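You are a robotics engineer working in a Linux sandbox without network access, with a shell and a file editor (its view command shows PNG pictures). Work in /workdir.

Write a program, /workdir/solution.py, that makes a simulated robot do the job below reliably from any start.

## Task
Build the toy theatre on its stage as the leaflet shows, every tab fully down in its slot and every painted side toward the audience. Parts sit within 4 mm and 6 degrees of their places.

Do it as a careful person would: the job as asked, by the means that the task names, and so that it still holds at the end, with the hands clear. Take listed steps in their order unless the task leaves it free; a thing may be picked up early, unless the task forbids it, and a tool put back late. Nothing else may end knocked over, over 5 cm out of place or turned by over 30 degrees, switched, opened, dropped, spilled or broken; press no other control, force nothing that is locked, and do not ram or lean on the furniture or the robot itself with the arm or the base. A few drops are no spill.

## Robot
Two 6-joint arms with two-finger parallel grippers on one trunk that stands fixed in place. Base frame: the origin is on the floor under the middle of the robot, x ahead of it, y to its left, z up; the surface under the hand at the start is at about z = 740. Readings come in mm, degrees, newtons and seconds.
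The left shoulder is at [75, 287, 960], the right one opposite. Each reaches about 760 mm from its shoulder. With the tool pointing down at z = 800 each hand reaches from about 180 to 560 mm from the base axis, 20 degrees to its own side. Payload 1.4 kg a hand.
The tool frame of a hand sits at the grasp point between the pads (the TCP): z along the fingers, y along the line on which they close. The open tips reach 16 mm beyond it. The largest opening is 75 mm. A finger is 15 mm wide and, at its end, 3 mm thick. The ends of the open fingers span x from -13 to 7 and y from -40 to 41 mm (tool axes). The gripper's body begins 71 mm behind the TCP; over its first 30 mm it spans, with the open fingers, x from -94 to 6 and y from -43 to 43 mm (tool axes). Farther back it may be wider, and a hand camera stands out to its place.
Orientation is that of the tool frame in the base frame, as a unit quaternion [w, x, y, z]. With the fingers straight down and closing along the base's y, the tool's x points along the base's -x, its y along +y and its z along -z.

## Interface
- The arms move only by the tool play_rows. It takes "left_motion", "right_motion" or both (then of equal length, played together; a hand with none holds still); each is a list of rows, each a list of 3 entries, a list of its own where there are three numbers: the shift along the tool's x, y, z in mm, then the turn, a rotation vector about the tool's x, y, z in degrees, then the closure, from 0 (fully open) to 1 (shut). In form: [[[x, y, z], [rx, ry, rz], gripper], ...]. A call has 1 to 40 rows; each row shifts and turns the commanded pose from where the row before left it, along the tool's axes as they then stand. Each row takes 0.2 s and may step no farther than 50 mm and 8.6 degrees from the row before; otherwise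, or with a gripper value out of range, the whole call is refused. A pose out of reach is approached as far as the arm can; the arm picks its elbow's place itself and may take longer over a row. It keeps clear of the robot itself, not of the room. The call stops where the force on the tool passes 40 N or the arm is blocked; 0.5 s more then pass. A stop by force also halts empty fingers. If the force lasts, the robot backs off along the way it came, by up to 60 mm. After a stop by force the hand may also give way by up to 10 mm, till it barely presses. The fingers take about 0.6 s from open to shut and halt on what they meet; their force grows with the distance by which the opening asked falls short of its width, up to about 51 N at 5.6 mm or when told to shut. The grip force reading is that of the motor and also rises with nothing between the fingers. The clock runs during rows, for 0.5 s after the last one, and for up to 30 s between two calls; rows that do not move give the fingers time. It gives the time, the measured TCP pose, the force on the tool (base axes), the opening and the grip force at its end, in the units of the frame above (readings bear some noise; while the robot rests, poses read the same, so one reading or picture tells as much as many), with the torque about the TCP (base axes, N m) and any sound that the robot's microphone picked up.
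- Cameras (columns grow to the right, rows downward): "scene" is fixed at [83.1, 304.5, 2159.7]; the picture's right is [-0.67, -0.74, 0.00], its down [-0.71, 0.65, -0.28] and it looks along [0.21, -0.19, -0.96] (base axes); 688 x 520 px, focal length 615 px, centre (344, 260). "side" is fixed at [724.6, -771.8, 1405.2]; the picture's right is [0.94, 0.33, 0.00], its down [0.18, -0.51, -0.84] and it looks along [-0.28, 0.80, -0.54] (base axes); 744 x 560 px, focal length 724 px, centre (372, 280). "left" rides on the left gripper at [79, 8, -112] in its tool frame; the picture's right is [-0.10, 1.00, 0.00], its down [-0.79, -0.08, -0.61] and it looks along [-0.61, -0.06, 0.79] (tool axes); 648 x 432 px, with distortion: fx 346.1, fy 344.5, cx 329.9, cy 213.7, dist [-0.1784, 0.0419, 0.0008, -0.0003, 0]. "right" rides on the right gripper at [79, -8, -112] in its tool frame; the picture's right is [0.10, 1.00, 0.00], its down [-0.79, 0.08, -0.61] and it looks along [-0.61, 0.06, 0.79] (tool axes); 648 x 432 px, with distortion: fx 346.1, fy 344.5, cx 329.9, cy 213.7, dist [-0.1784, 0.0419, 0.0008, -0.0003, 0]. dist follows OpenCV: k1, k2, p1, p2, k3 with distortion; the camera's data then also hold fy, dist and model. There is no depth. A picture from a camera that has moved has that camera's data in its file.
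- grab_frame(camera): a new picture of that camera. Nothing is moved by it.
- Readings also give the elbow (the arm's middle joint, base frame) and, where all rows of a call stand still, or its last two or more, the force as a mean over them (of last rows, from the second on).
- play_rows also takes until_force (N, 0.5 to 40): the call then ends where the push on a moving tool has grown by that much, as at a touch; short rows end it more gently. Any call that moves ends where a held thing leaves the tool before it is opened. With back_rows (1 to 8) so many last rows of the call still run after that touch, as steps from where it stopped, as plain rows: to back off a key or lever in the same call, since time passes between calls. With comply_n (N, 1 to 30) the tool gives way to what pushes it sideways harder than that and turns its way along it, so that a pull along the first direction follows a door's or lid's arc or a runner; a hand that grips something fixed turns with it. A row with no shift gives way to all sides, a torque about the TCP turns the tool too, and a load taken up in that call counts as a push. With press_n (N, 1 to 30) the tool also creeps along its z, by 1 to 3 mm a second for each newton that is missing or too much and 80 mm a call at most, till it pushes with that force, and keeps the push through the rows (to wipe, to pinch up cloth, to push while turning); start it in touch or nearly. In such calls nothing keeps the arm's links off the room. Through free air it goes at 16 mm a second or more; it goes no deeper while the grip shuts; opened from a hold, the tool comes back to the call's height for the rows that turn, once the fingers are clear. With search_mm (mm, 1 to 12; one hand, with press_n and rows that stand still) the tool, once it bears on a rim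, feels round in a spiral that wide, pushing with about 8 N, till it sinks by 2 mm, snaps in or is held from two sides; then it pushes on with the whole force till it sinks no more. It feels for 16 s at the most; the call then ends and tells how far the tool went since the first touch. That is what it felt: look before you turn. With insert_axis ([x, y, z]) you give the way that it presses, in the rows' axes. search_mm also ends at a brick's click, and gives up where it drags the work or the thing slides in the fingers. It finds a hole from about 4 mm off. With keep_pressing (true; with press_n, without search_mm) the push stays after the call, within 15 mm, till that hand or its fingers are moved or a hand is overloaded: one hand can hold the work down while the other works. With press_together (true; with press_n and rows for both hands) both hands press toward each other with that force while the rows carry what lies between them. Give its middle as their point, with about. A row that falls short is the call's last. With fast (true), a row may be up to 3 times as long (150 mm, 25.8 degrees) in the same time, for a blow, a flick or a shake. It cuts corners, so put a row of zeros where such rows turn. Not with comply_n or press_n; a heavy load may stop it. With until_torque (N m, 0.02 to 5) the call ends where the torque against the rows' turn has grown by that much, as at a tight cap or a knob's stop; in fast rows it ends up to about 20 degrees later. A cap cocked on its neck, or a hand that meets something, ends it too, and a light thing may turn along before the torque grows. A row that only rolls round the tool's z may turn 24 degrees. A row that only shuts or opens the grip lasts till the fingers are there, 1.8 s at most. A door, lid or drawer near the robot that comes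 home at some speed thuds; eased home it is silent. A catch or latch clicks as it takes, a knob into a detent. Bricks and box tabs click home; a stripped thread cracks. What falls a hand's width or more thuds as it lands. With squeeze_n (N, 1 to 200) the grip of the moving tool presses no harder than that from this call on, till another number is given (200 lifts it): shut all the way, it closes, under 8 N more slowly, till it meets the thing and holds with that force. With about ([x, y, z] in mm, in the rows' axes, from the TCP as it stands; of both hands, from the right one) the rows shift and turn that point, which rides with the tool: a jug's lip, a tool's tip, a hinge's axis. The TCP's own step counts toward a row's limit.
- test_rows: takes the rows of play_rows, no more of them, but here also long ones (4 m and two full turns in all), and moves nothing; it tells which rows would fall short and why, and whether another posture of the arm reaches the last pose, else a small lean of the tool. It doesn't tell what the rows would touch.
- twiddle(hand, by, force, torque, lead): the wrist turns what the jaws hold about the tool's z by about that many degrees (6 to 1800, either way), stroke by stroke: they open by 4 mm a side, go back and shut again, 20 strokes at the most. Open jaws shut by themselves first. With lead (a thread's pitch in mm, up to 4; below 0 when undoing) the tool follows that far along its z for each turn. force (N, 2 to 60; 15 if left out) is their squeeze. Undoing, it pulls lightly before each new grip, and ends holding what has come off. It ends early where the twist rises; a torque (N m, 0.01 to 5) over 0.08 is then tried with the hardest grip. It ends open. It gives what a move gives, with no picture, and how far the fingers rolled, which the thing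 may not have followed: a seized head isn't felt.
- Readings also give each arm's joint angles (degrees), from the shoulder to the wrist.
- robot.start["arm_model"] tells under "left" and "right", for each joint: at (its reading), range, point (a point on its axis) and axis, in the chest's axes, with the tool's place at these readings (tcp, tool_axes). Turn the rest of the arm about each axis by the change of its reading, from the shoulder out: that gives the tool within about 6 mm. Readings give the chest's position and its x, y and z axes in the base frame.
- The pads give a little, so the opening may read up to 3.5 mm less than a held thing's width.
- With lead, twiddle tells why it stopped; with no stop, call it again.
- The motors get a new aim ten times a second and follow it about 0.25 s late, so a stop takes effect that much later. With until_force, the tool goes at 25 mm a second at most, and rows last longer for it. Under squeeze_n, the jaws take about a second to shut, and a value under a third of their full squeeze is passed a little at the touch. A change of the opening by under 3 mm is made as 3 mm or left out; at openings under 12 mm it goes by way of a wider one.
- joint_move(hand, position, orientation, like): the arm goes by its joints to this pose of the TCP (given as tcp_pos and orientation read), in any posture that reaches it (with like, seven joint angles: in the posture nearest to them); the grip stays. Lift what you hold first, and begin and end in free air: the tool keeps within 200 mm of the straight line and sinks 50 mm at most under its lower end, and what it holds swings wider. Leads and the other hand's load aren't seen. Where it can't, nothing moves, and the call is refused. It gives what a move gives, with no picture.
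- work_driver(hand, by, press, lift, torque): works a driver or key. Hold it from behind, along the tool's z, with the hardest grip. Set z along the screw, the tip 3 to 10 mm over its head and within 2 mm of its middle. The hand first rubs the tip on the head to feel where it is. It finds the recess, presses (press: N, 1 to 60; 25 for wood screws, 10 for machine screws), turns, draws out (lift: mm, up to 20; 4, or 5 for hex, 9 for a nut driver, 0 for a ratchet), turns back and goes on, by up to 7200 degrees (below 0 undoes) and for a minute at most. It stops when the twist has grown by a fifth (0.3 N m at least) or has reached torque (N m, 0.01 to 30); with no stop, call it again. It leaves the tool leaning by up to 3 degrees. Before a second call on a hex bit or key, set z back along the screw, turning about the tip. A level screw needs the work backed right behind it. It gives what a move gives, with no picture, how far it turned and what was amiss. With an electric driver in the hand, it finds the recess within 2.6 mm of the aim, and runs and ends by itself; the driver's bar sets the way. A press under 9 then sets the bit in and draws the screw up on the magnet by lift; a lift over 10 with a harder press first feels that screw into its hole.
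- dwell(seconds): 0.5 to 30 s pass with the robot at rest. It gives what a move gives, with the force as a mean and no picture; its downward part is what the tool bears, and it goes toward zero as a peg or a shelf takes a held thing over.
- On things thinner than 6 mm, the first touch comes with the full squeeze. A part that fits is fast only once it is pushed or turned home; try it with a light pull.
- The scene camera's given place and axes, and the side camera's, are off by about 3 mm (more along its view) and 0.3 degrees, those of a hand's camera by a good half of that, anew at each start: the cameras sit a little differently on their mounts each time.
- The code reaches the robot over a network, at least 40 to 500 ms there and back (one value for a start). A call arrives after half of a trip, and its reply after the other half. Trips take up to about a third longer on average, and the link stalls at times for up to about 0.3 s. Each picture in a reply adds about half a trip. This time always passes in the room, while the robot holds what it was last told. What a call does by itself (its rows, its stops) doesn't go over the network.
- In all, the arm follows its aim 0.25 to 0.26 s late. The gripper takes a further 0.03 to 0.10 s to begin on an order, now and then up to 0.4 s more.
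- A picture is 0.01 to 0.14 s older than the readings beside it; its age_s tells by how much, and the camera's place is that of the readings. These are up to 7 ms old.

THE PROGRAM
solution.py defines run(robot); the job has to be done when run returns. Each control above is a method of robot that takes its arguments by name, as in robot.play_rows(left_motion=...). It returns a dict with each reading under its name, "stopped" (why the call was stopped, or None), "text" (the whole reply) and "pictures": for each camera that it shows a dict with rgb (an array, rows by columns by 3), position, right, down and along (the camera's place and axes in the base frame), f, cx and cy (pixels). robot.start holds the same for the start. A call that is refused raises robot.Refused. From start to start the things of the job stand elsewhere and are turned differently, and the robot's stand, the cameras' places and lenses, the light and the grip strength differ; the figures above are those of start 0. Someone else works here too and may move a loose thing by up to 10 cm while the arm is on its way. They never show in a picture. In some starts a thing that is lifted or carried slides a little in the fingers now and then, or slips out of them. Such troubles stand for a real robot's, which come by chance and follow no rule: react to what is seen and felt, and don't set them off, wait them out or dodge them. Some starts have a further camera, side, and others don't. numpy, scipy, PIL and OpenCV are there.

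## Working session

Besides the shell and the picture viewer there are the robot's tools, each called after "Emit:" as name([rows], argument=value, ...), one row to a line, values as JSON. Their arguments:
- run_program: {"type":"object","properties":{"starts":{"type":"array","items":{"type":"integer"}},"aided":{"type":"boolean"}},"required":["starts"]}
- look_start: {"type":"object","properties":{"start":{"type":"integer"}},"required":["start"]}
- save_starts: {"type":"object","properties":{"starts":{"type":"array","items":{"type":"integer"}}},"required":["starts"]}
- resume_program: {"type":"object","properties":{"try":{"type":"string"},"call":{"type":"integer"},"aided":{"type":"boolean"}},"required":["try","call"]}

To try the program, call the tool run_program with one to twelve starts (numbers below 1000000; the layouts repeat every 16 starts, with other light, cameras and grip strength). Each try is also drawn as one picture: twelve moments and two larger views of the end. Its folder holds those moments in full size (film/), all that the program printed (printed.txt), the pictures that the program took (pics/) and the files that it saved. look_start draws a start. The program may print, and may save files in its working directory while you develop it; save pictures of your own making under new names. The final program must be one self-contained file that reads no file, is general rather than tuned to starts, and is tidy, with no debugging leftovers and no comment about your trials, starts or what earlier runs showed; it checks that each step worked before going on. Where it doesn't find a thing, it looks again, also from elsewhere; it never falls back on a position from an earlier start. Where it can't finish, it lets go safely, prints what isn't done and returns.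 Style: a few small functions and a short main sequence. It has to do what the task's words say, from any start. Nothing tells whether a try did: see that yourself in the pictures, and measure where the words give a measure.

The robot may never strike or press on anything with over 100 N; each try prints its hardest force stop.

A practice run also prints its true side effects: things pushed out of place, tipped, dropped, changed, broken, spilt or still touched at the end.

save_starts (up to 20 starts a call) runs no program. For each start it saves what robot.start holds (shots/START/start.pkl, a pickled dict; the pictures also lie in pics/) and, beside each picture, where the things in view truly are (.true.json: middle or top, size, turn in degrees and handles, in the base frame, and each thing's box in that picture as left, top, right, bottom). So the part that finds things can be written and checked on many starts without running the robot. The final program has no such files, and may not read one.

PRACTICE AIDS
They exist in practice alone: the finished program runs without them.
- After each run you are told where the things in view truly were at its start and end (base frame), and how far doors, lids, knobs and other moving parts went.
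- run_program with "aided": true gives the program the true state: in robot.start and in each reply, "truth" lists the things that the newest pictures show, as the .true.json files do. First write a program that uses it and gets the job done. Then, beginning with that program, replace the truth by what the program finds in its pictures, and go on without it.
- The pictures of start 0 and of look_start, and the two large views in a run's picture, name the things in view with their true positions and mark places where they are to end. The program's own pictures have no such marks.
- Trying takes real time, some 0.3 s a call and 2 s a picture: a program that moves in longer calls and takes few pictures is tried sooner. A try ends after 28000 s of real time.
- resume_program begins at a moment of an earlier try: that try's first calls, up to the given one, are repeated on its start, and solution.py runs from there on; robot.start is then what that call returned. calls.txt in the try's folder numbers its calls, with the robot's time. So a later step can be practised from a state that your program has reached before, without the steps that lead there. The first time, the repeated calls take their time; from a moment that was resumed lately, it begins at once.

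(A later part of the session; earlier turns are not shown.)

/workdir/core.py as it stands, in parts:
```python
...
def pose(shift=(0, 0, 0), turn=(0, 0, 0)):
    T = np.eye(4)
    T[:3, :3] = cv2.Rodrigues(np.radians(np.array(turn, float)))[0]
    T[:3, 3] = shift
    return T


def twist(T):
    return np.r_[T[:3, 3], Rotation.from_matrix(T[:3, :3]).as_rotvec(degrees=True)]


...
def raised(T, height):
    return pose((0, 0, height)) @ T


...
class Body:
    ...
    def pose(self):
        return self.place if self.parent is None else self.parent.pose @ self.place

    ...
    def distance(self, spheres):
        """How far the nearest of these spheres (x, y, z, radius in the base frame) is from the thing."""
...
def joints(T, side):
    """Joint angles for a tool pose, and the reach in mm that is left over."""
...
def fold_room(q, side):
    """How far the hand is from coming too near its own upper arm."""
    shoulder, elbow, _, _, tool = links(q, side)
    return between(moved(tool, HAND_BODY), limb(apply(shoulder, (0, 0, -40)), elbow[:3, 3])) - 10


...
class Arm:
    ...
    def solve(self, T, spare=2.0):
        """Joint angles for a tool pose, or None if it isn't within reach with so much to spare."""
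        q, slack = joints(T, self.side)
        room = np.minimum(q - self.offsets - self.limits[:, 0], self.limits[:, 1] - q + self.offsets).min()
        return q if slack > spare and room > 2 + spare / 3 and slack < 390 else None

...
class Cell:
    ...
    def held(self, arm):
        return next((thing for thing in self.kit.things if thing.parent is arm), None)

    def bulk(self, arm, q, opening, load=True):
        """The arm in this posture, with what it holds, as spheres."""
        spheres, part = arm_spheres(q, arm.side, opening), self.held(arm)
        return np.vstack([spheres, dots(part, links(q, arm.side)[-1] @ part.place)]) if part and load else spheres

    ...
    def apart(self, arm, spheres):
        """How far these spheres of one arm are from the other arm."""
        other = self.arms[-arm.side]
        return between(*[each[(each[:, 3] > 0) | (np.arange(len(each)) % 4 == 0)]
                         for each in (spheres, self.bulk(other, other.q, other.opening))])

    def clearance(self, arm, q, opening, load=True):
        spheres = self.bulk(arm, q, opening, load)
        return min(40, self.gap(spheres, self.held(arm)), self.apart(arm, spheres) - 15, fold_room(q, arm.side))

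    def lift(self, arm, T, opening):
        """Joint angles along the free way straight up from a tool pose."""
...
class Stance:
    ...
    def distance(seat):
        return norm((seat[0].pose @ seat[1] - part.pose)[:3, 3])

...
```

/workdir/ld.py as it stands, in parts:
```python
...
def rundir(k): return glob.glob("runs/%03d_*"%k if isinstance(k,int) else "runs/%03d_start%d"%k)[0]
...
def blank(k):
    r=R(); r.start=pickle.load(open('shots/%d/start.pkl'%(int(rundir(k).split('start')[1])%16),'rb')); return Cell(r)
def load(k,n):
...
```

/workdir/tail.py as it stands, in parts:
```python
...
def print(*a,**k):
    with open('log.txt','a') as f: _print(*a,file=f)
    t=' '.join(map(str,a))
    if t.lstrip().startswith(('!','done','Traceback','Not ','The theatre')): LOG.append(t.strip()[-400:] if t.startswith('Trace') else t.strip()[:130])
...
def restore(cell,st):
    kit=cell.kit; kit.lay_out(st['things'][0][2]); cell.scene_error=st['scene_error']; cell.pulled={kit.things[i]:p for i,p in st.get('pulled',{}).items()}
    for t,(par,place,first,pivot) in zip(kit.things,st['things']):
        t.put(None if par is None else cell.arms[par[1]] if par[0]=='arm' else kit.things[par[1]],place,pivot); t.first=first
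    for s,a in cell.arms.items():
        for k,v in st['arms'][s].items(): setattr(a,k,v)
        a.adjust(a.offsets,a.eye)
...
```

Emit:
run_program(starts=[121,124,125,126,122,117,119,116])

```text
start 121: the program ran to its end; ended at 1876 s after 639 calls; force stops 0; side effects: none; picture: runs/034_start121/film.png
truly, at the start (base frame, mm): toy stage middle [439.0, -2.0, 760.0], turned -91.0 degrees; cream bridge middle [420.0, 330.0, 795.0], turned -91.0 degrees; black gondola middle [363.0, 229.0, 781.0], turned -91.0 degrees; teal wave strip middle [310.0, 324.0, 771.0], turned -91.0 degrees; red harlequin figure middle [354.0, -311.0, 791.0], turned -91.0 degrees; pink lady figure middle [354.0, -367.0, 791.0], turned -91.0 degrees; white clown figure middle [356.0, -199.0, 794.0], turned -91.0 degrees; black doctor figure middle [355.0, -255.0, 792.0], turned -91.0 degrees; orange house middle [473.0, 210.0, 822.0], turned -91.0 degrees; pink house middle [474.0, 300.0, 822.0], turned -91.0 degrees; blue backdrop middle [531.0, 279.0, 829.0], turned -91.0 degrees; left red curtain middle [521.0, -215.0, 822.0], turned -91.0 degrees; right red curtain middle [520.0, -295.0, 822.0], turned -91.0 degrees; gold mask crest middle [300.0, -282.0, 784.0], turned -91.0 degrees; striped column middle [464.0, -329.0, 829.0], turned -91.0 degrees; striped column middle [463.0, -376.0, 829.0], turned -91.0 degrees
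truly, at the end (base frame, mm): toy stage middle [409.0, -2.0, 760.0], turned -92.0 degrees; cream bridge middle [467.0, -4.0, 800.0], turned -92.0 degrees; black gondola middle [440.0, -4.0, 786.0], turned -92.0 degrees; teal wave strip middle [411.0, -3.0, 776.0], turned -92.0 degrees; red harlequin figure middle [385.0, 52.0, 796.0], turned -92.0 degrees; pink lady figure middle [384.0, 16.0, 796.0], turned -91.0 degrees; white clown figure middle [383.0, -20.0, 799.0], turned -92.0 degrees; black doctor figure middle [382.0, -56.0, 797.0], turned -92.0 degrees; orange house middle [470.0, 80.0, 827.0], turned -91.0 degrees; pink house middle [465.0, -88.0, 827.0], turned -92.0 degrees; blue backdrop middle [496.0, -5.0, 834.0], turned -92.0 degrees; left red curtain middle [358.0, 91.0, 827.0], turned -92.0 degrees; right red curtain middle [353.0, -92.0, 827.0], turned -92.0 degrees; gold mask crest middle [328.0, 0.0, 939.0], turned -92.0 degrees; striped column middle [331.0, 116.0, 834.0], turned -91.0 degrees; striped column middle [324.0, -116.0, 834.0], turned -91.0 degrees
The theatre is built.
done t1876 c639 p160 r1920

start 124: the program ran to its end; ended at 669 s after 261 calls; force stops 0; side effects: none; picture: runs/034_start124/film.png
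truly, at the start (base frame, mm): toy stage middle [530.0, 111.0, 760.0], turned -89.0 degrees; cream bridge middle [499.0, 443.0, 795.0], turned -89.0 degrees; black gondola middle [446.0, 339.0, 781.0], turned -89.0 degrees; teal wave strip middle [389.0, 433.0, 771.0], turned -89.0 degrees; red harlequin figure middle [455.0, -200.0, 791.0], turned -89.0 degrees; pink lady figure middle [455.0, -257.0, 791.0], turned -89.0 degrees; white clown figure middle [453.0, -89.0, 794.0], turned -89.0 degrees; black doctor figure middle [454.0, -145.0, 792.0], turned -89.0 degrees; orange house middle [556.0, 323.0, 822.0], turned -89.0 degrees; pink house middle [555.0, 414.0, 822.0], turned -89.0 degrees; blue backdrop middle [612.0, 394.0, 829.0], turned -89.0 degrees; left red curtain middle [618.0, -100.0, 822.0], turned -89.0 degrees; right red curtain middle [619.0, -179.0, 822.0], turned -89.0 degrees; gold mask crest middle [399.0, -173.0, 784.0], turned -89.0 degrees; striped column middle [565.0, -215.0, 829.0], turned -89.0 degrees; striped column middle [566.0, -262.0, 829.0], turned -89.0 degrees
truly, at the end (base frame, mm): toy stage middle [449.0, 117.0, 760.0], turned -86.0 degrees; cream bridge middle [507.0, 121.0, 800.0], turned -86.0 degrees; black gondola middle [479.0, 118.0, 786.0], turned -86.0 degrees; teal wave strip middle [451.0, 118.0, 776.0], turned -86.0 degrees; red harlequin figure middle [366.0, -200.0, 791.0], turned -88.0 degrees; pink lady figure middle [367.0, -256.0, 791.0], turned -89.0 degrees; white clown figure middle [363.0, -88.0, 794.0], turned -89.0 degrees; black doctor figure middle [364.0, -144.0, 792.0], turned -89.0 degrees; orange house middle [461.0, 325.0, 822.0], turned -89.0 degrees; pink house middle [460.0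, 415.0, 822.0], turned -89.0 degrees; blue backdrop middle [515.0, 396.0, 829.0], turned -89.0 degrees; left red curtain middle [531.0, -98.0, 822.0], turned -89.0 degrees; right red curtain middle [533.0, -177.0, 822.0], turned -89.0 degrees; gold mask crest middle [310.0, -173.0, 784.0], turned -89.0 degrees; striped column middle [476.0, -214.0, 829.0], turned -88.0 degrees; striped column middle [477.0, -260.0, 829.0], turned -88.0 degrees
!TROUBLE there is no free way t668 c261 p44 r689 ['attempt', 'pull_near', 'overview', 'withdraw', 'go']
!TROUBLE there is no free way t668 c261 p44 r689 ['attempt', 'recover', 'overview', 'withdraw', 'go']
!TROUBLE there is no free way t668 c261 p44 r691 ['grasp', 'approach', 'travel', 'withdraw', 'go']
!TROUBLE there is no free way t668 c261 p44 r691 ['attempt', 'recover', 'overview', 'withdraw', 'go']
!TROUBLE there is no free way t668 c261 p44 r705 ['attempt', 'recover', 'overview', 'withdraw', 'go']
!TROUBLE there is no free way t668 c261 p44 r705 ['run', 'attempt', 'overview', 'withdraw', 'go']
Not in place: beam, harlequin, lady, clown, doctor, orange house, pink house, backdrop, left curtain, right curtain, crest, left c
done t668 c261 p44 r705

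start 125: the program ran to its end; ended at 1634 s after 499 calls; force stops 0; side effects: none; picture: runs/034_start125/film.png
truly, at the start (base frame, mm): toy stage middle [431.0, 18.0, 760.0], turned -91.0 degrees; cream bridge middle [410.0, 351.0, 795.0], turned -91.0 degrees; black gondola middle [354.0, 249.0, 781.0], turned -91.0 degrees; teal wave strip middle [300.0, 344.0, 771.0], turned -91.0 degrees; red harlequin figure middle [346.0, -290.0, 791.0], turned -91.0 degrees; pink lady figure middle [345.0, -347.0, 791.0], turned -91.0 degrees; white clown figure middle [348.0, -179.0, 794.0], turned -91.0 degrees; black doctor figure middle [347.0, -235.0, 792.0], turned -91.0 degrees; orange house middle [464.0, 230.0, 822.0], turned -91.0 degrees; pink house middle [465.0, 320.0, 822.0], turned -91.0 degrees; blue backdrop middle [521.0, 299.0, 829.0], turned -91.0 degrees; left red curtain middle [513.0, -195.0, 822.0], turned -91.0 degrees; right red curtain middle [511.0, -274.0, 822.0], turned -91.0 degrees; gold mask crest middle [292.0, -262.0, 784.0], turned -91.0 degrees; striped column middle [456.0, -309.0, 829.0], turned -91.0 degrees; striped column middle [455.0, -356.0, 829.0], turned -91.0 degrees
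truly, at the end (base frame, mm): toy stage middle [431.0, 19.0, 760.0], turned -91.0 degrees; cream bridge middle [489.0, 18.0, 800.0], turned -91.0 degrees; black gondola middle [461.0, 18.0, 786.0], turned -91.0 degrees; teal wave strip middle [433.0, 18.0, 776.0], turned -91.0 degrees; red harlequin figure middle [406.0, 73.0, 796.0], turned -91.0 degrees; pink lady figure middle [405.0, 37.0, 796.0], turned -91.0 degrees; white clown figure middle [404.0, 0.0, 799.0], turned -91.0 degrees; black doctor figure middle [404.0, -36.0, 797.0], turned -91.0 degrees; orange house middle [488.0, 102.0, 827.0], turned -91.0 degrees; pink house middle [484.0, -66.0, 827.0], turned -91.0 degrees; blue backdrop middle [518.0, 18.0, 834.0], turned -91.0 degrees; left red curtain middle [378.0, 111.0, 827.0], turned -91.0 degrees; right red curtain middle [375.0, -72.0, 827.0], turned -91.0 degrees; gold mask crest middle [349.0, 21.0, 939.0], turned -91.0 degrees; striped column middle [351.0, 136.0, 834.0], turned -92.0 degrees; striped column middle [347.0, -96.0, 834.0], turned -91.0 degrees
The theatre is built.
done t1634 c499 p144 r1690

start 126: the program ran to its end; ended at 2128 s after 758 calls; force stops 0; side effects: none; picture: runs/034_start126/film.png
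truly, at the start (base frame, mm): toy stage middle [386.0, 22.0, 760.0], turned -89.0 degrees; cream bridge middle [356.0, 354.0, 795.0], turned -89.0 degrees; black gondola middle [302.0, 251.0, 781.0], turned -89.0 degrees; teal wave strip middle [246.0, 344.0, 771.0], turned -89.0 degrees; red harlequin figure middle [310.0, -289.0, 791.0], turned -89.0 degrees; pink lady figure middle [311.0, -345.0, 791.0], turned -89.0 degrees; white clown figure middle [308.0, -177.0, 794.0], turned -89.0 degrees; black doctor figure middle [309.0, -233.0, 792.0], turned -89.0 degrees; orange house middle [413.0, 235.0, 822.0], turned -89.0 degrees; pink house middle [411.0, 325.0, 822.0], turned -89.0 degrees; blue backdrop middle [468.0, 306.0, 829.0], turned -89.0 degrees; left red curtain middle [473.0, -188.0, 822.0], turned -89.0 degrees; right red curtain middle [475.0, -268.0, 822.0], turned -89.0 degrees; gold mask crest middle [254.0, -261.0, 784.0], turned -89.0 degrees; striped column middle [420.0, -304.0, 829.0], turned -89.0 degrees; striped column middle [421.0, -351.0, 829.0], turned -89.0 degrees
truly, at the end (base frame, mm): toy stage middle [386.0, 22.0, 760.0], turned -89.0 degrees; cream bridge middle [443.0, 22.0, 800.0], turned -89.0 degrees; black gondola middle [416.0, 21.0, 786.0], turned -89.0 degrees; teal wave strip middle [388.0, 21.0, 776.0], turned -89.0 degrees; red harlequin figure middle [359.0, 75.0, 796.0], turned -89.0 degrees; pink lady figure middle [359.0, 39.0, 796.0], turned -89.0 degrees; white clown figure middle [360.0, 3.0, 799.0], turned -89.0 degrees; black doctor figure middle [360.0, -33.0, 797.0], turned -89.0 degrees; orange house middle [446.0, 106.0, 827.0], turned -89.0 degrees; pink house middle [441.0, -62.0, 827.0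], turned -89.0 degrees; blue backdrop middle [476.0, 23.0, 834.0], turned -89.0 degrees; left red curtain middle [330.0, 113.0, 827.0], turned -89.0 degrees; right red curtain middle [330.0, -71.0, 827.0], turned -89.0 degrees; gold mask crest middle [304.0, 21.0, 939.0], turned -89.0 degrees; striped column middle [302.0, 137.0, 834.0], turned -89.0 degrees; striped column middle [305.0, -95.0, 834.0], turned -90.0 degrees
!TROUBLE it does not go into its place t1060 c401 p121 r1243 ['build', 'attempt', 'set_part', 'carry', 'insert']
The theatre is built.
done t2128 c758 p218 r2348

start 122: the program ran to its end; ended at 2278 s after 817 calls; force stops 0; side effects: none; picture: runs/034_start122/film.png
truly, at the start (base frame, mm): toy stage middle [523.0, 52.0, 760.0], turned -90.0 degrees; cream bridge middle [496.0, 384.0, 795.0], turned -90.0 degrees; black gondola middle [441.0, 281.0, 781.0], turned -90.0 degrees; teal wave strip middle [386.0, 374.0, 771.0], turned -90.0 degrees; red harlequin figure middle [446.0, -259.0, 791.0], turned -90.0 degrees; pink lady figure middle [446.0, -315.0, 791.0], turned -90.0 degrees; white clown figure middle [445.0, -147.0, 794.0], turned -90.0 degrees; black doctor figure middle [446.0, -204.0, 792.0], turned -90.0 degrees; orange house middle [552.0, 264.0, 822.0], turned -90.0 degrees; pink house middle [551.0, 354.0, 822.0], turned -90.0 degrees; blue backdrop middle [608.0, 335.0, 829.0], turned -90.0 degrees; left red curtain middle [610.0, -159.0, 822.0], turned -90.0 degrees; right red curtain middle [611.0, -239.0, 822.0], turned -90.0 degrees; gold mask crest middle [391.0, -231.0, 784.0], turned -90.0 degrees; striped column middle [556.0, -275.0, 829.0], turned -90.0 degrees; striped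 column middle [557.0, -322.0, 829.0], turned -90.0 degrees
truly, at the end (base frame, mm): toy stage middle [490.0, 50.0, 760.0], turned -90.0 degrees; cream bridge middle [548.0, 50.0, 800.0], turned -90.0 degrees; black gondola middle [520.0, 50.0, 786.0], turned -90.0 degrees; teal wave strip middle [492.0, 49.0, 776.0], turned -90.0 degrees; red harlequin figure middle [463.0, 104.0, 796.0], turned -90.0 degrees; pink lady figure middle [464.0, 67.0, 796.0], turned -90.0 degrees; white clown figure middle [464.0, 32.0, 799.0], turned -90.0 degrees; black doctor figure middle [464.0, -5.0, 797.0], turned -90.0 degrees; orange house middle [551.0, 135.0, 827.0], turned -90.0 degrees; pink house middle [548.0, -34.0, 827.0], turned -90.0 degrees; blue backdrop middle [578.0, 51.0, 834.0], turned -90.0 degrees; left red curtain middle [435.0, 142.0, 827.0], turned -90.0 degrees; right red curtain middle [436.0, -42.0, 827.0], turned -90.0 degrees; gold mask crest middle [408.0, 50.0, 939.0], turned -90.0 degrees; striped column middle [407.0, 166.0, 834.0], turned -90.0 degrees; striped column middle [408.0, -66.0, 834.0], turned -90.0 degrees
!look again backdrop t1239 c459 p108 r1301
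The theatre is built.
done t2277 c817 p180 r2253

start 117: the program ran to its end; ended at 2153 s after 668 calls; force stops 0; side effects: none; picture: runs/034_start117/film.png
truly, at the start (base frame, mm): toy stage middle [446.0, -85.0, 760.0], turned -90.0 degrees; cream bridge middle [421.0, 247.0, 795.0], turned -90.0 degrees; black gondola middle [366.0, 145.0, 781.0], turned -90.0 degrees; teal wave strip middle [311.0, 239.0, 771.0], turned -90.0 degrees; red harlequin figure middle [365.0, -395.0, 791.0], turned -90.0 degrees; pink lady figure middle [365.0, -451.0, 791.0], turned -90.0 degrees; white clown figure middle [366.0, -283.0, 794.0], turned -90.0 degrees; black doctor figure middle [365.0, -339.0, 792.0], turned -90.0 degrees; orange house middle [476.0, 127.0, 822.0], turned -90.0 degrees; pink house middle [476.0, 217.0, 822.0], turned -90.0 degrees; blue backdrop middle [533.0, 197.0, 829.0], turned -90.0 degrees; left red curtain middle [531.0, -297.0, 822.0], turned -90.0 degrees; right red curtain middle [530.0, -376.0, 822.0], turned -90.0 degrees; gold mask crest middle [310.0, -366.0, 784.0], turned -90.0 degrees; striped column middle [475.0, -412.0, 829.0], turned -90.0 degrees; striped column middle [475.0, -459.0, 829.0], turned -90.0 degrees
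truly, at the end (base frame, mm): toy stage middle [446.0, -85.0, 760.0], turned -90.0 degrees; cream bridge middle [504.0, -85.0, 800.0], turned -90.0 degrees; black gondola middle [476.0, -85.0, 786.0], turned -90.0 degrees; teal wave strip middle [448.0, -85.0, 776.0], turned -90.0 degrees; red harlequin figure middle [420.0, -31.0, 796.0], turned -90.0 degrees; pink lady figure middle [420.0, -68.0, 796.0], turned -90.0 degrees; white clown figure middle [420.0, -103.0, 799.0], turned -90.0 degrees; black doctor figure middle [420.0, -140.0, 797.0], turned -91.0 degrees; orange house middle [508.0, -1.0, 827.0], turned -90.0 degrees; pink house middle [500.0, -169.0, 827.0], turned -90.0 degrees; blue backdrop middle [535.0, -85.0, 834.0], turned -90.0 degrees; left red curtain middle [392.0, 7.0, 827.0], turned -90.0 degrees; right red curtain middle [392.0, -176.0, 827.0], turned -90.0 degrees; gold mask crest middle [364.0, -84.0, 939.0], turned -90.0 degrees; striped column middle [364.0, 31.0, 834.0], turned -90.0 degrees; striped column middle [364.0, -201.0, 834.0], turned -93.0 degrees
The theatre is built.
done t2153 c668 p178 r2157

start 119: the program ran to its end; ended at 1857 s after 625 calls; force stops 0; side effects: none; picture: runs/034_start119/film.png
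truly, at the start (base frame, mm): toy stage middle [480.0, 154.0, 760.0], turned -90.0 degrees; cream bridge middle [453.0, 486.0, 795.0], turned -90.0 degrees; black gondola middle [399.0, 383.0, 781.0], turned -90.0 degrees; teal wave strip middle [343.0, 477.0, 771.0], turned -90.0 degrees; red harlequin figure middle [402.0, -157.0, 791.0], turned -90.0 degrees; pink lady figure middle [403.0, -213.0, 791.0], turned -90.0 degrees; white clown figure middle [402.0, -45.0, 794.0], turned -90.0 degrees; black doctor figure middle [402.0, -101.0, 792.0], turned -90.0 degrees; orange house middle [509.0, 366.0, 822.0], turned -90.0 degrees; pink house middle [508.0, 456.0, 822.0], turned -90.0 degrees; blue backdrop middle [565.0, 436.0, 829.0], turned -90.0 degrees; left red curtain middle [567.0, -58.0, 822.0], turned -90.0 degrees; right red curtain middle [567.0, -138.0, 822.0], turned -90.0 degrees; gold mask crest middle [347.0, -129.0, 784.0], turned -90.0 degrees; striped column middle [512.0, -173.0, 829.0], turned -90.0 degrees; striped column middle [513.0, -220.0, 829.0], turned -90.0 degrees
truly, at the end (base frame, mm): toy stage middle [447.0, 153.0, 760.0], turned -90.0 degrees; cream bridge middle [505.0, 154.0, 800.0], turned -90.0 degrees; black gondola middle [478.0, 153.0, 786.0], turned -90.0 degrees; teal wave strip middle [449.0, 153.0, 776.0], turned -90.0 degrees; red harlequin figure middle [422.0, 208.0, 796.0], turned -90.0 degrees; pink lady figure middle [422.0, 171.0, 796.0], turned -90.0 degrees; white clown figure middle [422.0, 135.0, 799.0], turned -90.0 degrees; black doctor figure middle [422.0, 99.0, 797.0], turned -90.0 degrees; orange house middle [505.0, 237.0, 827.0], turned -90.0 degrees; pink house middle [505.0, 70.0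, 827.0], turned -90.0 degrees; blue backdrop middle [533.0, 154.0, 834.0], turned -90.0 degrees; left red curtain middle [394.0, 245.0, 827.0], turned -90.0 degrees; right red curtain middle [394.0, 62.0, 827.0], turned -90.0 degrees; gold mask crest middle [319.0, -129.0, 784.0], turned -90.0 degrees; striped column middle [366.0, 269.0, 834.0], turned -87.0 degrees; striped column middle [365.0, 37.0, 834.0], turned -91.0 degrees
!TROUBLE a place is out of reach t1191 c427 p101 r1266 ['release', 'leave', 'glide', 'line', 'need']
!look again backdrop t1220 c432 p102 r1282
!TROUBLE there is no free way t1851 c620 p154 r1919 ['set_part', 'carry', 'pick', 'withdraw', 'go']
!TROUBLE there is no free way t1852 c621 p154 r1921 ['attempt', 'recover', 'overview', 'withdraw', 'go']
!TROUBLE there is no free way t1857 c625 p154 r1931 ['attempt', 'recover', 'overview', 'withdraw', 'go']
!TROUBLE there is no free way t1857 c625 p154 r1931 ['run', 'attempt', 'overview', 'withdraw', 'go']
Not in place: beam, crest
done t1857 c625 p154 r1931

start 116: the program ran to its end; ended at 1584 s after 505 calls; force stops 0; side effects: none; picture: runs/034_start116/film.png
truly, at the start (base frame, mm): toy stage middle [388.0, 46.0, 760.0], turned -91.0 degrees; cream bridge middle [371.0, 379.0, 795.0], turned -91.0 degrees; black gondola middle [313.0, 277.0, 781.0], turned -91.0 degrees; teal wave strip middle [261.0, 373.0, 771.0], turned -91.0 degrees; red harlequin figure middle [300.0, -262.0, 791.0], turned -91.0 degrees; pink lady figure middle [299.0, -318.0, 791.0], turned -91.0 degrees; white clown figure middle [303.0, -151.0, 794.0], turned -91.0 degrees; black doctor figure middle [301.0, -207.0, 792.0], turned -91.0 degrees; orange house middle [423.0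, 257.0, 822.0], turned -91.0 degrees; pink house middle [425.0, 347.0, 822.0], turned -91.0 degrees; blue backdrop middle [481.0, 326.0, 829.0], turned -91.0 degrees; left red curtain middle [467.0, -168.0, 822.0], turned -91.0 degrees; right red curtain middle [465.0, -248.0, 822.0], turned -91.0 degrees; gold mask crest middle [246.0, -233.0, 784.0], turned -91.0 degrees; striped column middle [410.0, -282.0, 829.0], turned -91.0 degrees; striped column middle [408.0, -329.0, 829.0], turned -91.0 degrees
truly, at the end (base frame, mm): toy stage middle [388.0, 46.0, 760.0], turned -91.0 degrees; cream bridge middle [446.0, 44.0, 800.0], turned -91.0 degrees; black gondola middle [418.0, 45.0, 786.0], turned -91.0 degrees; teal wave strip middle [390.0, 46.0, 776.0], turned -92.0 degrees; red harlequin figure middle [363.0, 101.0, 796.0], turned -91.0 degrees; pink lady figure middle [362.0, 64.0, 796.0], turned -92.0 degrees; white clown figure middle [361.0, 28.0, 799.0], turned -91.0 degrees; black doctor figure middle [360.0, -8.0, 797.0], turned -92.0 degrees; orange house middle [448.0, 129.0, 827.0], turned -91.0 degrees; pink house middle [447.0, -40.0, 827.0], turned -91.0 degrees; blue backdrop middle [476.0, 44.0, 834.0], turned -91.0 degrees; left red curtain middle [336.0, 139.0, 827.0], turned -91.0 degrees; right red curtain middle [335.0, -45.0, 827.0], turned -91.0 degrees; gold mask crest middle [306.0, 49.0, 939.0], turned -91.0 degrees; striped column middle [309.0, 164.0, 834.0], turned -91.0 degrees; striped column middle [303.0, -68.0, 834.0], turned -92.0 degrees
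The theatre is built.
done t1584 c505 p149 r1677
```

```bash
cd /workdir; grep -n -m1 -B45 "TROUBLE" runs/034_start124/log.txt | cut -c1-200; ls runs/034_start124 | grep st_; cat ld.py; cat sh.py
```

```text
70-     fit v32 gondola n159 0.91 mv[ 0.  -1.7  0.1  0.1  0.1 -0.1]
71-       tab 0.70 h 16.9 [ 0.6 -0.7  4.8 -0.1 -0.1 -0.1]
72-       loc v33 stage n317 0.97 at[-0.9 -3.5  1.1  0.  -0.1 -0.2]
73-       loc v34 stage n318 0.91 at[-1.2  1.9  0.6  0.3  0.  -0.2]
74-     fit v34 gondola n144 0.88 mv[ 0.   0.2 -0.  -0.   0.1 -0.1]
75-       tab 0.63 h 17.3 [ 0.6 -0.1  5.2 -0.1 -0.  -0.1]
76-       tab 0.37 h 7.5 [ 0.3 -0.1 -4.5 -0.1 -0.2 -0.1]
77-       rub 1.5
78-       tab 0.36 h 4.5 [ 0.   0.4 -7.5  0.1  0.1 -0.1]
79-       tab 0.36 h 4.5 [ 0.   0.4 -7.5  0.1  0.1 -0.1]
80-       tab 0.21 h -0.3 [  0.2  -0.1 -12.3   0.   -0.1  -0.1]
81-       grip 15.0 15.4
82-       loc v35 stage n300 0.98 at[ 0.6 -1.7  2.6  0.  -0.3 -0.1]
83-       loc v36 stage n315 0.93 at[-0.1  2.1  2.3  0.4 -0.1 -0.2]
84-     fit v36 gondola n164 0.76 mv[ 0.5  0.  -0.3  0.4 -0.8 -0.2]
85-   released gondola True [ 0.5  0.  -0.3  0.4 -0.8 -0.2]
86-== wave t517 c194 p36 r525
87-   pick wave t517 c194 p36 r528 left cost 5.2 pinch(8,16) z=(-0.00,0.00,-1.00) open 29
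88-       loc v37 left rack n82 0.64 at[-96.9   1.5  -1.9   0.4   0.4  -0.3]
89-       grip 0 2.1
90-   insert t549 c201 p37 r549 stage [2. 0. 0.]
91-       post 0.99
92-       loc v38 stage n261 0.96 at[-0.7 -1.8  0.6  0.  -0.1 -0.1]
93-       loc v39 stage n315 0.92 at[-2.7  1.9  0.9  0.4  0.1 -0.4]
94-     fit v39 wave n156 0.80 mv[-0.   0.5 -0.5  0.6  0.  -0. ]
95-       tab 1.12 h 15.6 [-1.   0.1  3.6  0.   0.  -0.1]
96-       tab 0.70 h 16.2 [ 0.4 -0.7  4.1 -0.2  0.2  0. ]
97-       tab 0.26 h 15.9 [-0.2  0.   3.8 -0.1  0.1 -0.2]
98-       loc v40 stage n244 0.95 at[-0.9 -2.2  0.8  0.  -0.  -0.3]
99-       loc v41 stage n285 0.93 at[-2.   2.1  1.9  0.5  0.  -0.4]
100-     fit v41 wave n117 0.75 mv[-0.1 -0.   0.2 -0.1 -0.1  0.1]
101-       tab 0.39 h 15.9 [ 0.   0.4  3.9 -0.1  0.   0.1]
102-       tab 0.27 h 4.9 [ 0.2  0.  -7.2 -0.1  0.1  0.2]
103-       tab 0.27 h 4.9 [ 0.2  0.  -7.2 -0.1  0.1  0.2]
104-       tab 0.27 h 4.9 [ 0.2  0.  -7.2 -0.1  0.1  0.2]
105-       tab 0.25 h -0.3 [  0.2  -0.2 -12.4  -0.1   0.    0.1]
106-       grip 29.0 29.0
107-       loc v42 stage n200 0.92 at[-0.1 -0.   1.6 -0.  -0.1 -0. ]
108-       loc v43 stage n302 0.97 at[-1.4  2.4  3.1  0.6 -0.  -0.4]
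109-     fit v43 wave n131 0.78 mv[-0.3 -0.4  0.5 -0.1  1.3 -0.1]
110-   released wave True [-0.3 -0.4  0.5 -0.1  1.3 -0.1]
111-== pull stage t620 c222 p43 r635
112-       loc v44 stage n215 0.94 at[-0.9 -2.1  0.7  0.1 -0.  -0.2]
113-       shove -109 t664 c258 p44 r686 [-89.1   7.3  -0.6]
114-       grip 29.0 29.0
115:   !TROUBLE there is no free way t668 c261 p44 r689 ['attempt', 'pull_near', 'overview', 'withdraw', 'go']
st_039_cal.pkl
st_041_pull_crest.pkl
st_083_pull_wave.pkl
st_139_bridge.pkl
st_167_gondola.pkl
st_194_wave.pkl
st_222_pull_wave.pkl
st_261_end.pkl
st_261_harlequin.pkl
st_261_pull_wave.pkl
st_261_push_left_rack.pkl
st_261_push_right_rack.pkl
st_261_push_stage.pkl
from dbg import *
import glob,json,os,re,core
src=open('dbgtail.py').read(); exec(src[src.index('def restore'):src.index('def save')])
class R: pass
def rundir(k): return glob.glob("runs/%03d_*"%k if isinstance(k,int) else "runs/%03d_start%d"%k)[0]
def picture(f):
    pic=json.load(open(f[:-4]+'.json')); pic['rgb']=cv2.imread(f)[...,::-1].copy()
    for a,b in (('f','focal_px'),('f','fx')):
        if a not in pic and b in pic: pic[a]=pic[b]
    return pic
def blank(k):
    r=R(); r.start=pickle.load(open('shots/%d/start.pkl'%(int(rundir(k).split('start')[1])%16),'rb')); return Cell(r)
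def load(k,n):
    d=rundir(k); cell=blank(k)
    st,name,P=pickle.load(open(d+'/view_%03d.pkl'%n,'rb'))
    restore(cell,st)
    files=[f for f in sorted(glob.glob(d+'/pics/*.png'),key=lambda f:int(os.path.basename(f).split('_')[0])) if not os.path.basename(f).startswith('000')]
    files=files[len(files)-len(glob.glob(d+'/view_*.pkl')):]
    f=files[n-1]; assert name in f,(f,name)
    return cell,View(picture(f),P,cell.kit.things+STAND,np.vstack([a.spheres() for a in cell.arms.values()]))
"""sh.py run start thing views...: overlays"""
from ld import *
import sys
k=(int(sys.argv[1]),int(sys.argv[2])); names=sys.argv[3].split(','); ims=[]
for n in map(int,sys.argv[4:]):
    cell,v=load(k,n)
    bodies=[b for b in cell.kit.things if b.name in names]
    for b in cell.kit.boards:
        if b.name in names:
            try: cell.anchor(v,b)
            except Trouble: pass
    im=overlay(v,bodies,1.0,(60,40,782,520) if v.size[0]>800 else None,1.2); cv2.putText(im,str(n),(5,20),0,0.7,(0,255,255),2); ims.append(im)
cv2.imwrite('v/sh.png',sheet(ims,2))
```

```bash
cd /workdir; grep -n -m1 -B30 -A12 "no free way" runs/034_start119/log.txt | cut -c1-200;  ls runs/034_start119 | grep st_; cat src/d_kin.py
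```

```text
498-     fit v150 doctor n189 0.82 mv[ 0.1  0.3  0.7  0.5 -0.1  1.3]
499-     fit v150 orange h n95 0.69 mv[ 0.   0.2  1.4  0.7 -0.6 -0.4]
500-     fit v150 pink hou n102 0.76 mv[-0.5 -0.1 -0.6 -0.4 -1.4  1.2]
501-     fit v150 backdrop n116 0.93 mv[ 0.2 -0.3  0.3  0.2  0.1  0.1]
502-     fit v150 left cur n211 0.76 mv[-0.2 -0.   0.  -0.3 -0.  -0.3]
503-     fit v150 right cu n228 0.70 mv[-0.6 -0.1  1.1  0.9  0.3  0.9]
504-     fit v150 left col n167 0.72 mv[-0.7 -0.4  0.4  0.   0.1  0.1]
505-     fit v150 right co n217 0.65 mv[ 0.2 -0.2  0.3  0.  -0.2  0.3]
506-       loc v151 stage n181 0.87 at[-32.8  -0.    0.    0.   -0.   -0.4]
507-       loc v151 left rack n199 1.00 at[-70.2  -0.9   0.   -0.   -0.   -0.5]
508-       loc v151 right rack n271 0.91 at[-28.1   0.4  -0.    0.   -0.    0.1]
509-       spot [ -64. -312.    7.    0.   90.    0.]
510-       post 1.00
511-     fit v152 beam n213 0.95 mv[ 4.9 -5.7  0.4  0.   0.3 -0.6]
512-     fit v152 beam n207 0.85 mv[-11.4   3.5   3.    1.5   0.1   1.1]
513-     fit v152 beam n227 0.94 mv[-3.6 -3.2 12.  -0.9 -0.6 -1.3]
514-     fit v152 beam n256 0.75 mv[ 0.8  4.5  8.3 -0.1 -0.8 -0.5]
515-     fit v152 beam n211 0.78 mv[-10.8  -3.1  -2.6   1.4   0.1  -1. ]
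516-     fit v152 beam n236 0.89 mv[ 5.2  5.6 -0.5  0.  -0.4  0.6]
517-     fit v152 beam n263 0.71 mv[ 1.7 -3.9 -9.8  0.3  0.7  0.8]
518-     fit v152 beam n231 0.81 mv[ -4.    2.7 -12.3  -1.    0.4   1.4]
519-beam t1796 c603 p152 r1871 [ -63.6 -317.7    7.     0.    90.    -0. ]
520-   pick beam t1796 c603 p152 r1873 right cost 6.0 pinch(-75,12) z=(0.98,-0.17,0.00) open 50
521-     fit v153 beam n232 0.97 mv[ 5.6  4.9  1.3 -0.2  0.8 -1.8]
522-       grip 0 23.6
523-== beam t1830 c611 p153 r1895
524-   pick beam t1830 c611 p153 r1895 left cost 5.1 pinch(0,17) z=(-0.00,-0.00,-1.00) open 50
525-     fit v154 beam n236 0.93 mv[-7.7 -3.4 -0.8  0.2  1.3  0.7]
526-       grip 0 21.5
527-       grip 50.0 50.5
528:   !TROUBLE there is no free way t1851 c620 p154 r1919 ['set_part', 'carry', 'pick', 'withdraw', 'go']
529-set_beam beam: there is no free way
530-       grip 0 21.5
531-   !TROUBLE there is no free way t1852 c621 p154 r1921 ['attempt', 'recover', 'overview', 'withdraw', 'go']
532-== beam t1852 c621 p154 r1921
533-   insert t1852 c621 p154 r1921 stage [-82.3  -0.1 126. ]
534-   !TROUBLE there is no free way t1852 c621 p154 r1921 ['carry', 'insert', 'travel', 'withdraw', 'go']
535-set_beam beam: there is no free way
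536-       grip 0 21.5
537-   !TROUBLE there is no free way t1854 c622 p154 r1922 ['attempt', 'recover', 'overview', 'withdraw', 'go']
538-== beam t1854 c622 p154 r1922
539-   insert t1854 c622 p154 r1922 stage [-82.3  -0.1 126. ]
540-   !TROUBLE there is no free way t1854 c622 p154 r1922 ['carry', 'insert', 'travel', 'withdraw', 'go']
st_036_cal.pkl
st_039_pull_crest.pkl
st_067_pull_wave.pkl
st_118_bridge.pkl
st_143_gondola.pkl
st_168_wave.pkl
st_197_pull_wave.pkl
st_225_harlequin.pkl
st_262_lady.pkl
st_288_clown.pkl
st_314_doctor.pkl
st_343_pink_house.pkl
st_367_orange_house.pkl
st_397_backdrop.pkl
st_432_backdrop.pkl
st_435_left_curtain.pkl
st_502_right_curtain.pkl
st_529_left_column.pkl
st_563_right_column.pkl
st_589_review.pkl
st_598_setbeam.pkl
st_611_beam.pkl
st_621_beam.pkl
st_621_setbeam.pkl
st_622_beam.pkl
st_622_setbeam.pkl
st_623_beam.pkl
st_623_setbeam.pkl
st_625_end.pkl
st_625_push_left_rack.pkl
st_625_push_right_rack.pkl
st_625_push_stage.pkl
# ---------------------------------------------------------------- the arms' geometry

JOINTS = [0, 1, 3, 4, 5, 6]
UPPER_ARM, FOREARM, WRIST, HAND = 264.0, (-60.0, 0, 245.0), 74.0, (44.0, 0, 166.3)
OPENING = 75.0
DOWN = turn_y(180)


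def links(q, side):
    """Frames of the shoulder, elbow, the three wrist joints and the tool; side is 1 (left) or -1."""
    shoulder = pose((60, 300 * side, 960), (0, 0, -side * q[0])) @ pose((20, 0, 0), (0, q[1], 0))
    elbow = shoulder @ pose((0, 0, UPPER_ARM), (0, q[2], 0))
    pitch = elbow @ pose(FOREARM, (0, q[3], 0))
    yaw = pitch @ pose((0, 0, WRIST), (side * (90 - q[4]), 0, 0))
    return shoulder, elbow, pitch, yaw, yaw @ turn_z(-side * q[5]) @ pose(HAND)


def joints(T, side):
    """Joint angles for a tool pose, and the reach in mm that is left over."""
    R = T[:3, :3]
    wrist = T[:3, 3] - R @ HAND - (60, 300 * side, 960)
    heading = np.arctan2(wrist[1], wrist[0])
    c, s = np.cos(heading), np.sin(heading)
    R = np.array([[c, s, 0], [-s, c, 0], [0, 0, 1]]) @ R
    pitch = np.arctan2(R[0, 2], R[2, 2]) % (2 * np.pi)
    c, s = np.cos(pitch), np.sin(pitch)
    roll = np.arctan2(s * R[2, 1] - c * R[0, 1], c * R[0, 0] - s * R[2, 0])
    out, up = np.hypot(wrist[0], wrist[1]) - 20 - WRIST * s, wrist[2] - WRIST * c
    span, forearm = np.hypot(out, up), np.hypot(FOREARM[0], FOREARM[2])
    bend = np.arccos(min(1, max(-1, (span ** 2 - UPPER_ARM ** 2 - forearm ** 2) / (2 * UPPER_ARM * forearm))))
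    shoulder = np.arctan2(out, up) - np.arctan2(forearm * np.sin(bend), UPPER_ARM + forearm * np.cos(bend))
    elbow = bend + np.arctan2(-FOREARM[0], FOREARM[2])
    q = [-side * heading, shoulder, elbow, pitch - shoulder - elbow, np.pi / 2 + side * np.arcsin(R[1, 2]), -side * roll]
    return np.degrees(q), UPPER_ARM + forearm - span


def finger_points():
    """Points on the inner and outer faces of a finger whose pad lies in the plane y = 0."""
    points = []
    for z in (16, 8, 0, -9, -18, -27, -36, -45, -54):
        back = np.interp(-z, (-16, 37, 54), (-5, -55, -92))
        thick = np.interp(-z, (-16, 13, 50), (2.6, 7.6, 24.5))
        for x in np.linspace(7, back, int((7 - back) / 10) + 2):
            points += [(x, y, z, 0) for y in np.linspace(max(0, -z / 16), thick, int(thick / 12) + 2)]
    return np.array(points)


FINGER = finger_points()
HAND_BODY = np.array([(x, y, -74, 13) for x in range(-86, -5, 16) for y in (-30, -15, 0, 15, 30)] + [(-82, 0, -96, 16)]
                     + [(-44, 0, z, 30) for z in range(-105, -181, -25)] + [(x, 0, -122, 8) for x in range(-5, 70, 10)]
                     + [(86, y, -120, 16) for y in (-11, 0, 11)], float)


def moved(T, spheres):
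    return np.c_[apply(T, spheres[:, :3]), spheres[:, 3]]


def hand_spheres(opening):
    finger = FINGER + (0, opening / 2, 0, 0)
    carriages = [(x, y * (opening / 2 + 14), -62, 10) for x in range(-83, 0, 16) for y in (1, -1)]
    return np.vstack([finger, finger * (1, -1, 1, 1), carriages, HAND_BODY])


def limb(start, end):
    return np.c_[np.linspace(start, end, 7), np.full(7, 38)]


def between(these, those):
    """The gap between two sets of spheres."""
    return (cdist(these[:, :3], those[:, :3]) - these[:, 3:] - those[:, 3]).min()


def fold_room(q, side):
    """How far the hand is from coming too near its own upper arm."""
    shoulder, elbow, _, _, tool = links(q, side)
    return between(moved(tool, HAND_BODY), limb(apply(shoulder, (0, 0, -40)), elbow[:3, 3])) - 10


def arm_spheres(q, side, opening):
    """The arm as spheres (x, y, z, radius) in the base frame."""
    shoulder, elbow, pitch, _, tool = links(q, side)
    limbs = limb(apply(shoulder, (0, 0, 70)), elbow[:3, 3]), limb(apply(elbow, (-60, 0, 0)), pitch[:3, 3])
    motor = np.array([(-50, 0, WRIST, 32), (-72, 0, WRIST, 34), (-45, 0, 40, 25)], float)
    return np.vstack([moved(tool, hand_spheres(opening)), moved(pitch, motor), *limbs])
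```

```bash
cd /workdir; cat > t91.py <<'E'
from ld import *
for k,f,side in (((34,124),'st_261_end.pkl',None),((34,119),'st_621_beam.pkl',-1)):
    cell=blank(k); restore(cell,pickle.load(open(rundir(k)+'/'+f,'rb')))
    print(k)
    for s,arm in cell.arms.items():
        sp=cell.bulk(arm,arm.q,arm.opening)
        print(arm.name,arm.q.round(1),twist(arm.pose).round(1),'open',arm.opening,'z',arm.pose[:3,2].round(2),'slack',joints(arm.pose,s)[1])
        print('  gaps',sorted([(round(t.distance(sp),1),t.name) for t in cell.kit.things+cell.kit.room if t is not cell.held(arm)])[:4],'apart',cell.apart(arm,sp)-15,'fold',fold_room(arm.q,s))
        print('  lift',[round(cell.clearance(arm,q,arm.opening),1) for q in cell.lift(arm,arm.pose,arm.opening)])
        for h in (15,30,45,60):
            q=arm.solve(raised(arm.pose,h),0.5)
            print('   h',h,q is not None and round(cell.clearance(arm,q,arm.opening),1))
E
python3 t91.py
```

```text
(34, 124)
left [ 20.5  34.3  95.4  48.7  92.2 115.3] [ 442.5  121.5  826.6 -130.6  120.    -0.9] open 29.0 z [ 0.04  0.03 -1.  ] slack 125.63377438152804
  gaps [(np.float64(7.0), 'gondola'), (np.float64(17.5), 'wave'), (np.float64(20.9), 'bridge'), (np.float64(39.3), 'stage')] apart -19.814779038547176 fold 207.16244566538228
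  lift [np.float64(-19.8)]
   h 15 -17.1
   h 30 -24.6
   h 45 -26.7
   h 60 -19.8
right [ 49.4  24.5 115.1 -14.  108.3  18.5] [416.4  55.3 880.8 -23.1 122.5  19. ] open 28.7 z [ 0.74  0.38 -0.55] slack 188.82681717523207
  gaps [(np.float64(64.6), 'gondola'), (np.float64(74.0), 'wave'), (np.float64(80.8), 'bridge'), (np.float64(88.5), 'shelf')] apart -19.814779038547176 fold 229.4057897383318
  lift [np.float64(-19.8)]
   h 15 -25.2
   h 30 -18.9
   h 45 -18.3
   h 60 -15.4
(34, 119)
left [28.5 15.5 88.5 49.6 49.3 38.5] [ 343.6   -0.9 1034.8    0.1 -164.    71.7] open 21.5 z [-0.02 -0.73 -0.68] slack 105.94832426897176
  gaps [(np.float64(92.5), 'shelf'), (np.float64(111.7), 'right column'), (np.float64(126.0), 'pink house'), (np.float64(127.0), 'right curtain')] apart 2.776770796671009 fold 156.8048612081898
  lift [np.float64(2.8), np.float64(8.5), np.float64(2.8), np.float64(-6.3), np.float64(-11.3), np.float64(-4.5), np.float64(-4.9), np.float64(2.3), np.float64(7.4)]
   h 15 8.5
   h 30 2.8
   h 45 -6.3
   h 60 -11.3
right [21.8 18.5 76.4 54.4 55.4 36.1] [ 409.6  -35.7 1062.5    6.2  158.    63.9] open 50.5 z [ 0.18  0.68 -0.71] slack 75.11700513751975
  gaps [(np.float64(19.0), 'beam'), (np.float64(91.4), 'shelf'), (np.float64(145.7), 'right column'), (np.float64(159.4), 'right curtain')] apart 2.776770796671009 fold 159.22727539428223
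  lift [np.float64(2.8)]
   h 15 -1.2
   h 30 2.7
   h 45 11.5
   h 60 16.6
```

```bash
cd /workdir; ls runs/034_start124/film runs/034_start119/film; tail -8 runs/034_start124/calls.txt | cut -c1-250; tail -16 runs/034_start119/calls.txt | cut -c1-250
```

```text
runs/034_start119/film:
00_0s.png
01_63s.png
02_127s.png
03_192s.png
04_287s.png
05_443s.png
06_682s.png
07_901s.png
08_1114s.png
09_1289s.png
10_1603s.png
11_1857s.png

runs/034_start124/film:
00_0s.png
01_29s.png
02_58s.png
03_100s.png
04_130s.png
05_182s.png
06_226s.png
07_274s.png
08_337s.png
09_446s.png
10_562s.png
11_669s.png
254 659.5 s play_rows
255 660.5 s play_rows
256 661.4 s play_rows
257 662.3 s play_rows
258 663.9 s play_rows
259 665.0 s play_rows
260 666.4 s play_rows
261 668.5 s play_rows
610 1821.0 s play_rows
611 1829.5 s play_rows
612 1838.4 s play_rows
613 1840.7 s play_rows
614 1840.8 s grab_frame
615 1843.0 s play_rows
616 1845.0 s play_rows
617 1846.5 s play_rows
618 1847.5 s play_rows
619 1848.9 s play_rows
620 1850.8 s play_rows
621 1852.1 s play_rows
622 1853.6 s play_rows
623 1855.0 s play_rows
624 1856.0 s play_rows
625 1857.4 s play_rows
```

```bash
cd /workdir; for s in 116 117 121 122 125 126; do echo "--- $s"; sed -n '/== straighten/,$p' runs/034_start$s/log.txt | grep -E "fit|straight|grip|post" | cut -c1-150; done
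```

```text
--- 116
== straighten t1532 c497 p147 r1646
       post 0.68
     fit v148 backdrop n92 0.86 mv[ 0.4  0.1 -0.2 -0.3 -0.2 -0.4]
   straightened [ 0.   1.5  0.2  0.   1.5 -0.1]
--- 117
== straighten t1904 c598 p167 r1974
       post 0.61
     fit v168 backdrop n116 0.80 mv[ 0.  -0.1  0.3  0.1 -0.1  0. ]
       grip 4.5 4.1
       grip 29.0 29.3
       post 0.61
     fit v171 backdrop n113 0.88 mv[-0.8 -0.2 -0.4  0.6 -1.5 -0.2]
       grip 4.5 4.3
       grip 29.0 29.3
       post 0.64
     fit v174 backdrop n131 0.96 mv[ 0.3 -1.   0.7 -0.3 -3.5  0.1]
       grip 4.5 4.6
       grip 29.0 28.7
       post 0.62
     fit v176 backdrop n123 0.95 mv[-0.5 -0.2  0.5  0.  -3.2 -0. ]
       grip 4.5 5.5
       grip 29.0 29.3
   straightened [0. 0. 0. 0. 0. 0.]
--- 121
== straighten t1732 c599 p154 r1818
       post 0.64
     fit v155 backdrop n109 0.83 mv[-0.  -1.2  0.4 -0.2  0.2 -0.1]
       grip 4.5 4.4
       grip 29.0 29.5
       post 0.50
     fit v157 backdrop n85 0.79 mv[ 0.8 -0.1  0.4 -0.1  2.8  0.2]
       grip 4.5 4.6
       grip 29.0 28.6
       post 0.71
     fit v159 backdrop n65 0.87 mv[-0.3  0.   0.1  0.2  0.3  0.1]
   straightened [-0.3  0.   0.1  0.2  0.3  0.1]
--- 122
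== straighten t2159 c790 p176 r2174
       post 0.64
     fit v177 backdrop n101 0.83 mv[-0.4  1.3 -1.  -0.5 -6.  -0.7]
       grip 4.5 4.1
       grip 21.0 21.1
       post 0.64
     fit v179 backdrop n96 0.74 mv[ 0.1 -0.1 -0.   0.2  1.9 -0.1]
   straightened [ 0.1 -0.1 -0.   0.2  1.9 -0.1]
--- 125
== straighten t1582 c489 p142 r1662
       post 0.60
     fit v143 backdrop n137 0.92 mv[-0.8  0.7 -0.5 -0.3  1.3 -0.4]
   straightened [ 0.5  1.7 -0.1  0.1  1.5 -0.4]
--- 126
== straighten t1934 c695 p209 r2216
       post 0.30
     fit v210 backdrop n96 0.84 mv[ 0.2  0.4 -0.1  0.1 -0.9  0.5]
       grip 4.5 4.2
       grip 29.0 29.2
       post 0.52
     fit v212 backdrop n120 0.90 mv[-0.4  0.6  0.3  0.1  3.1  0.3]
       grip 4.5 4.5
       grip 29.0 28.5
       post 0.63
     fit v214 backdrop n121 0.87 mv[ 0.3 -0.9  0.1  0.1 -3.3  0.1]
       grip 4.5 5.2
       grip 29.0 29.2
       post 0.33
     fit v216 backdrop n103 0.86 mv[ 0.6 -1.  -0.   0.1  3.1 -0.1]
       grip 4.5 4.5
       grip 29.0 29.5
   straightened [0. 0. 0. 0. 0. 0.]
```

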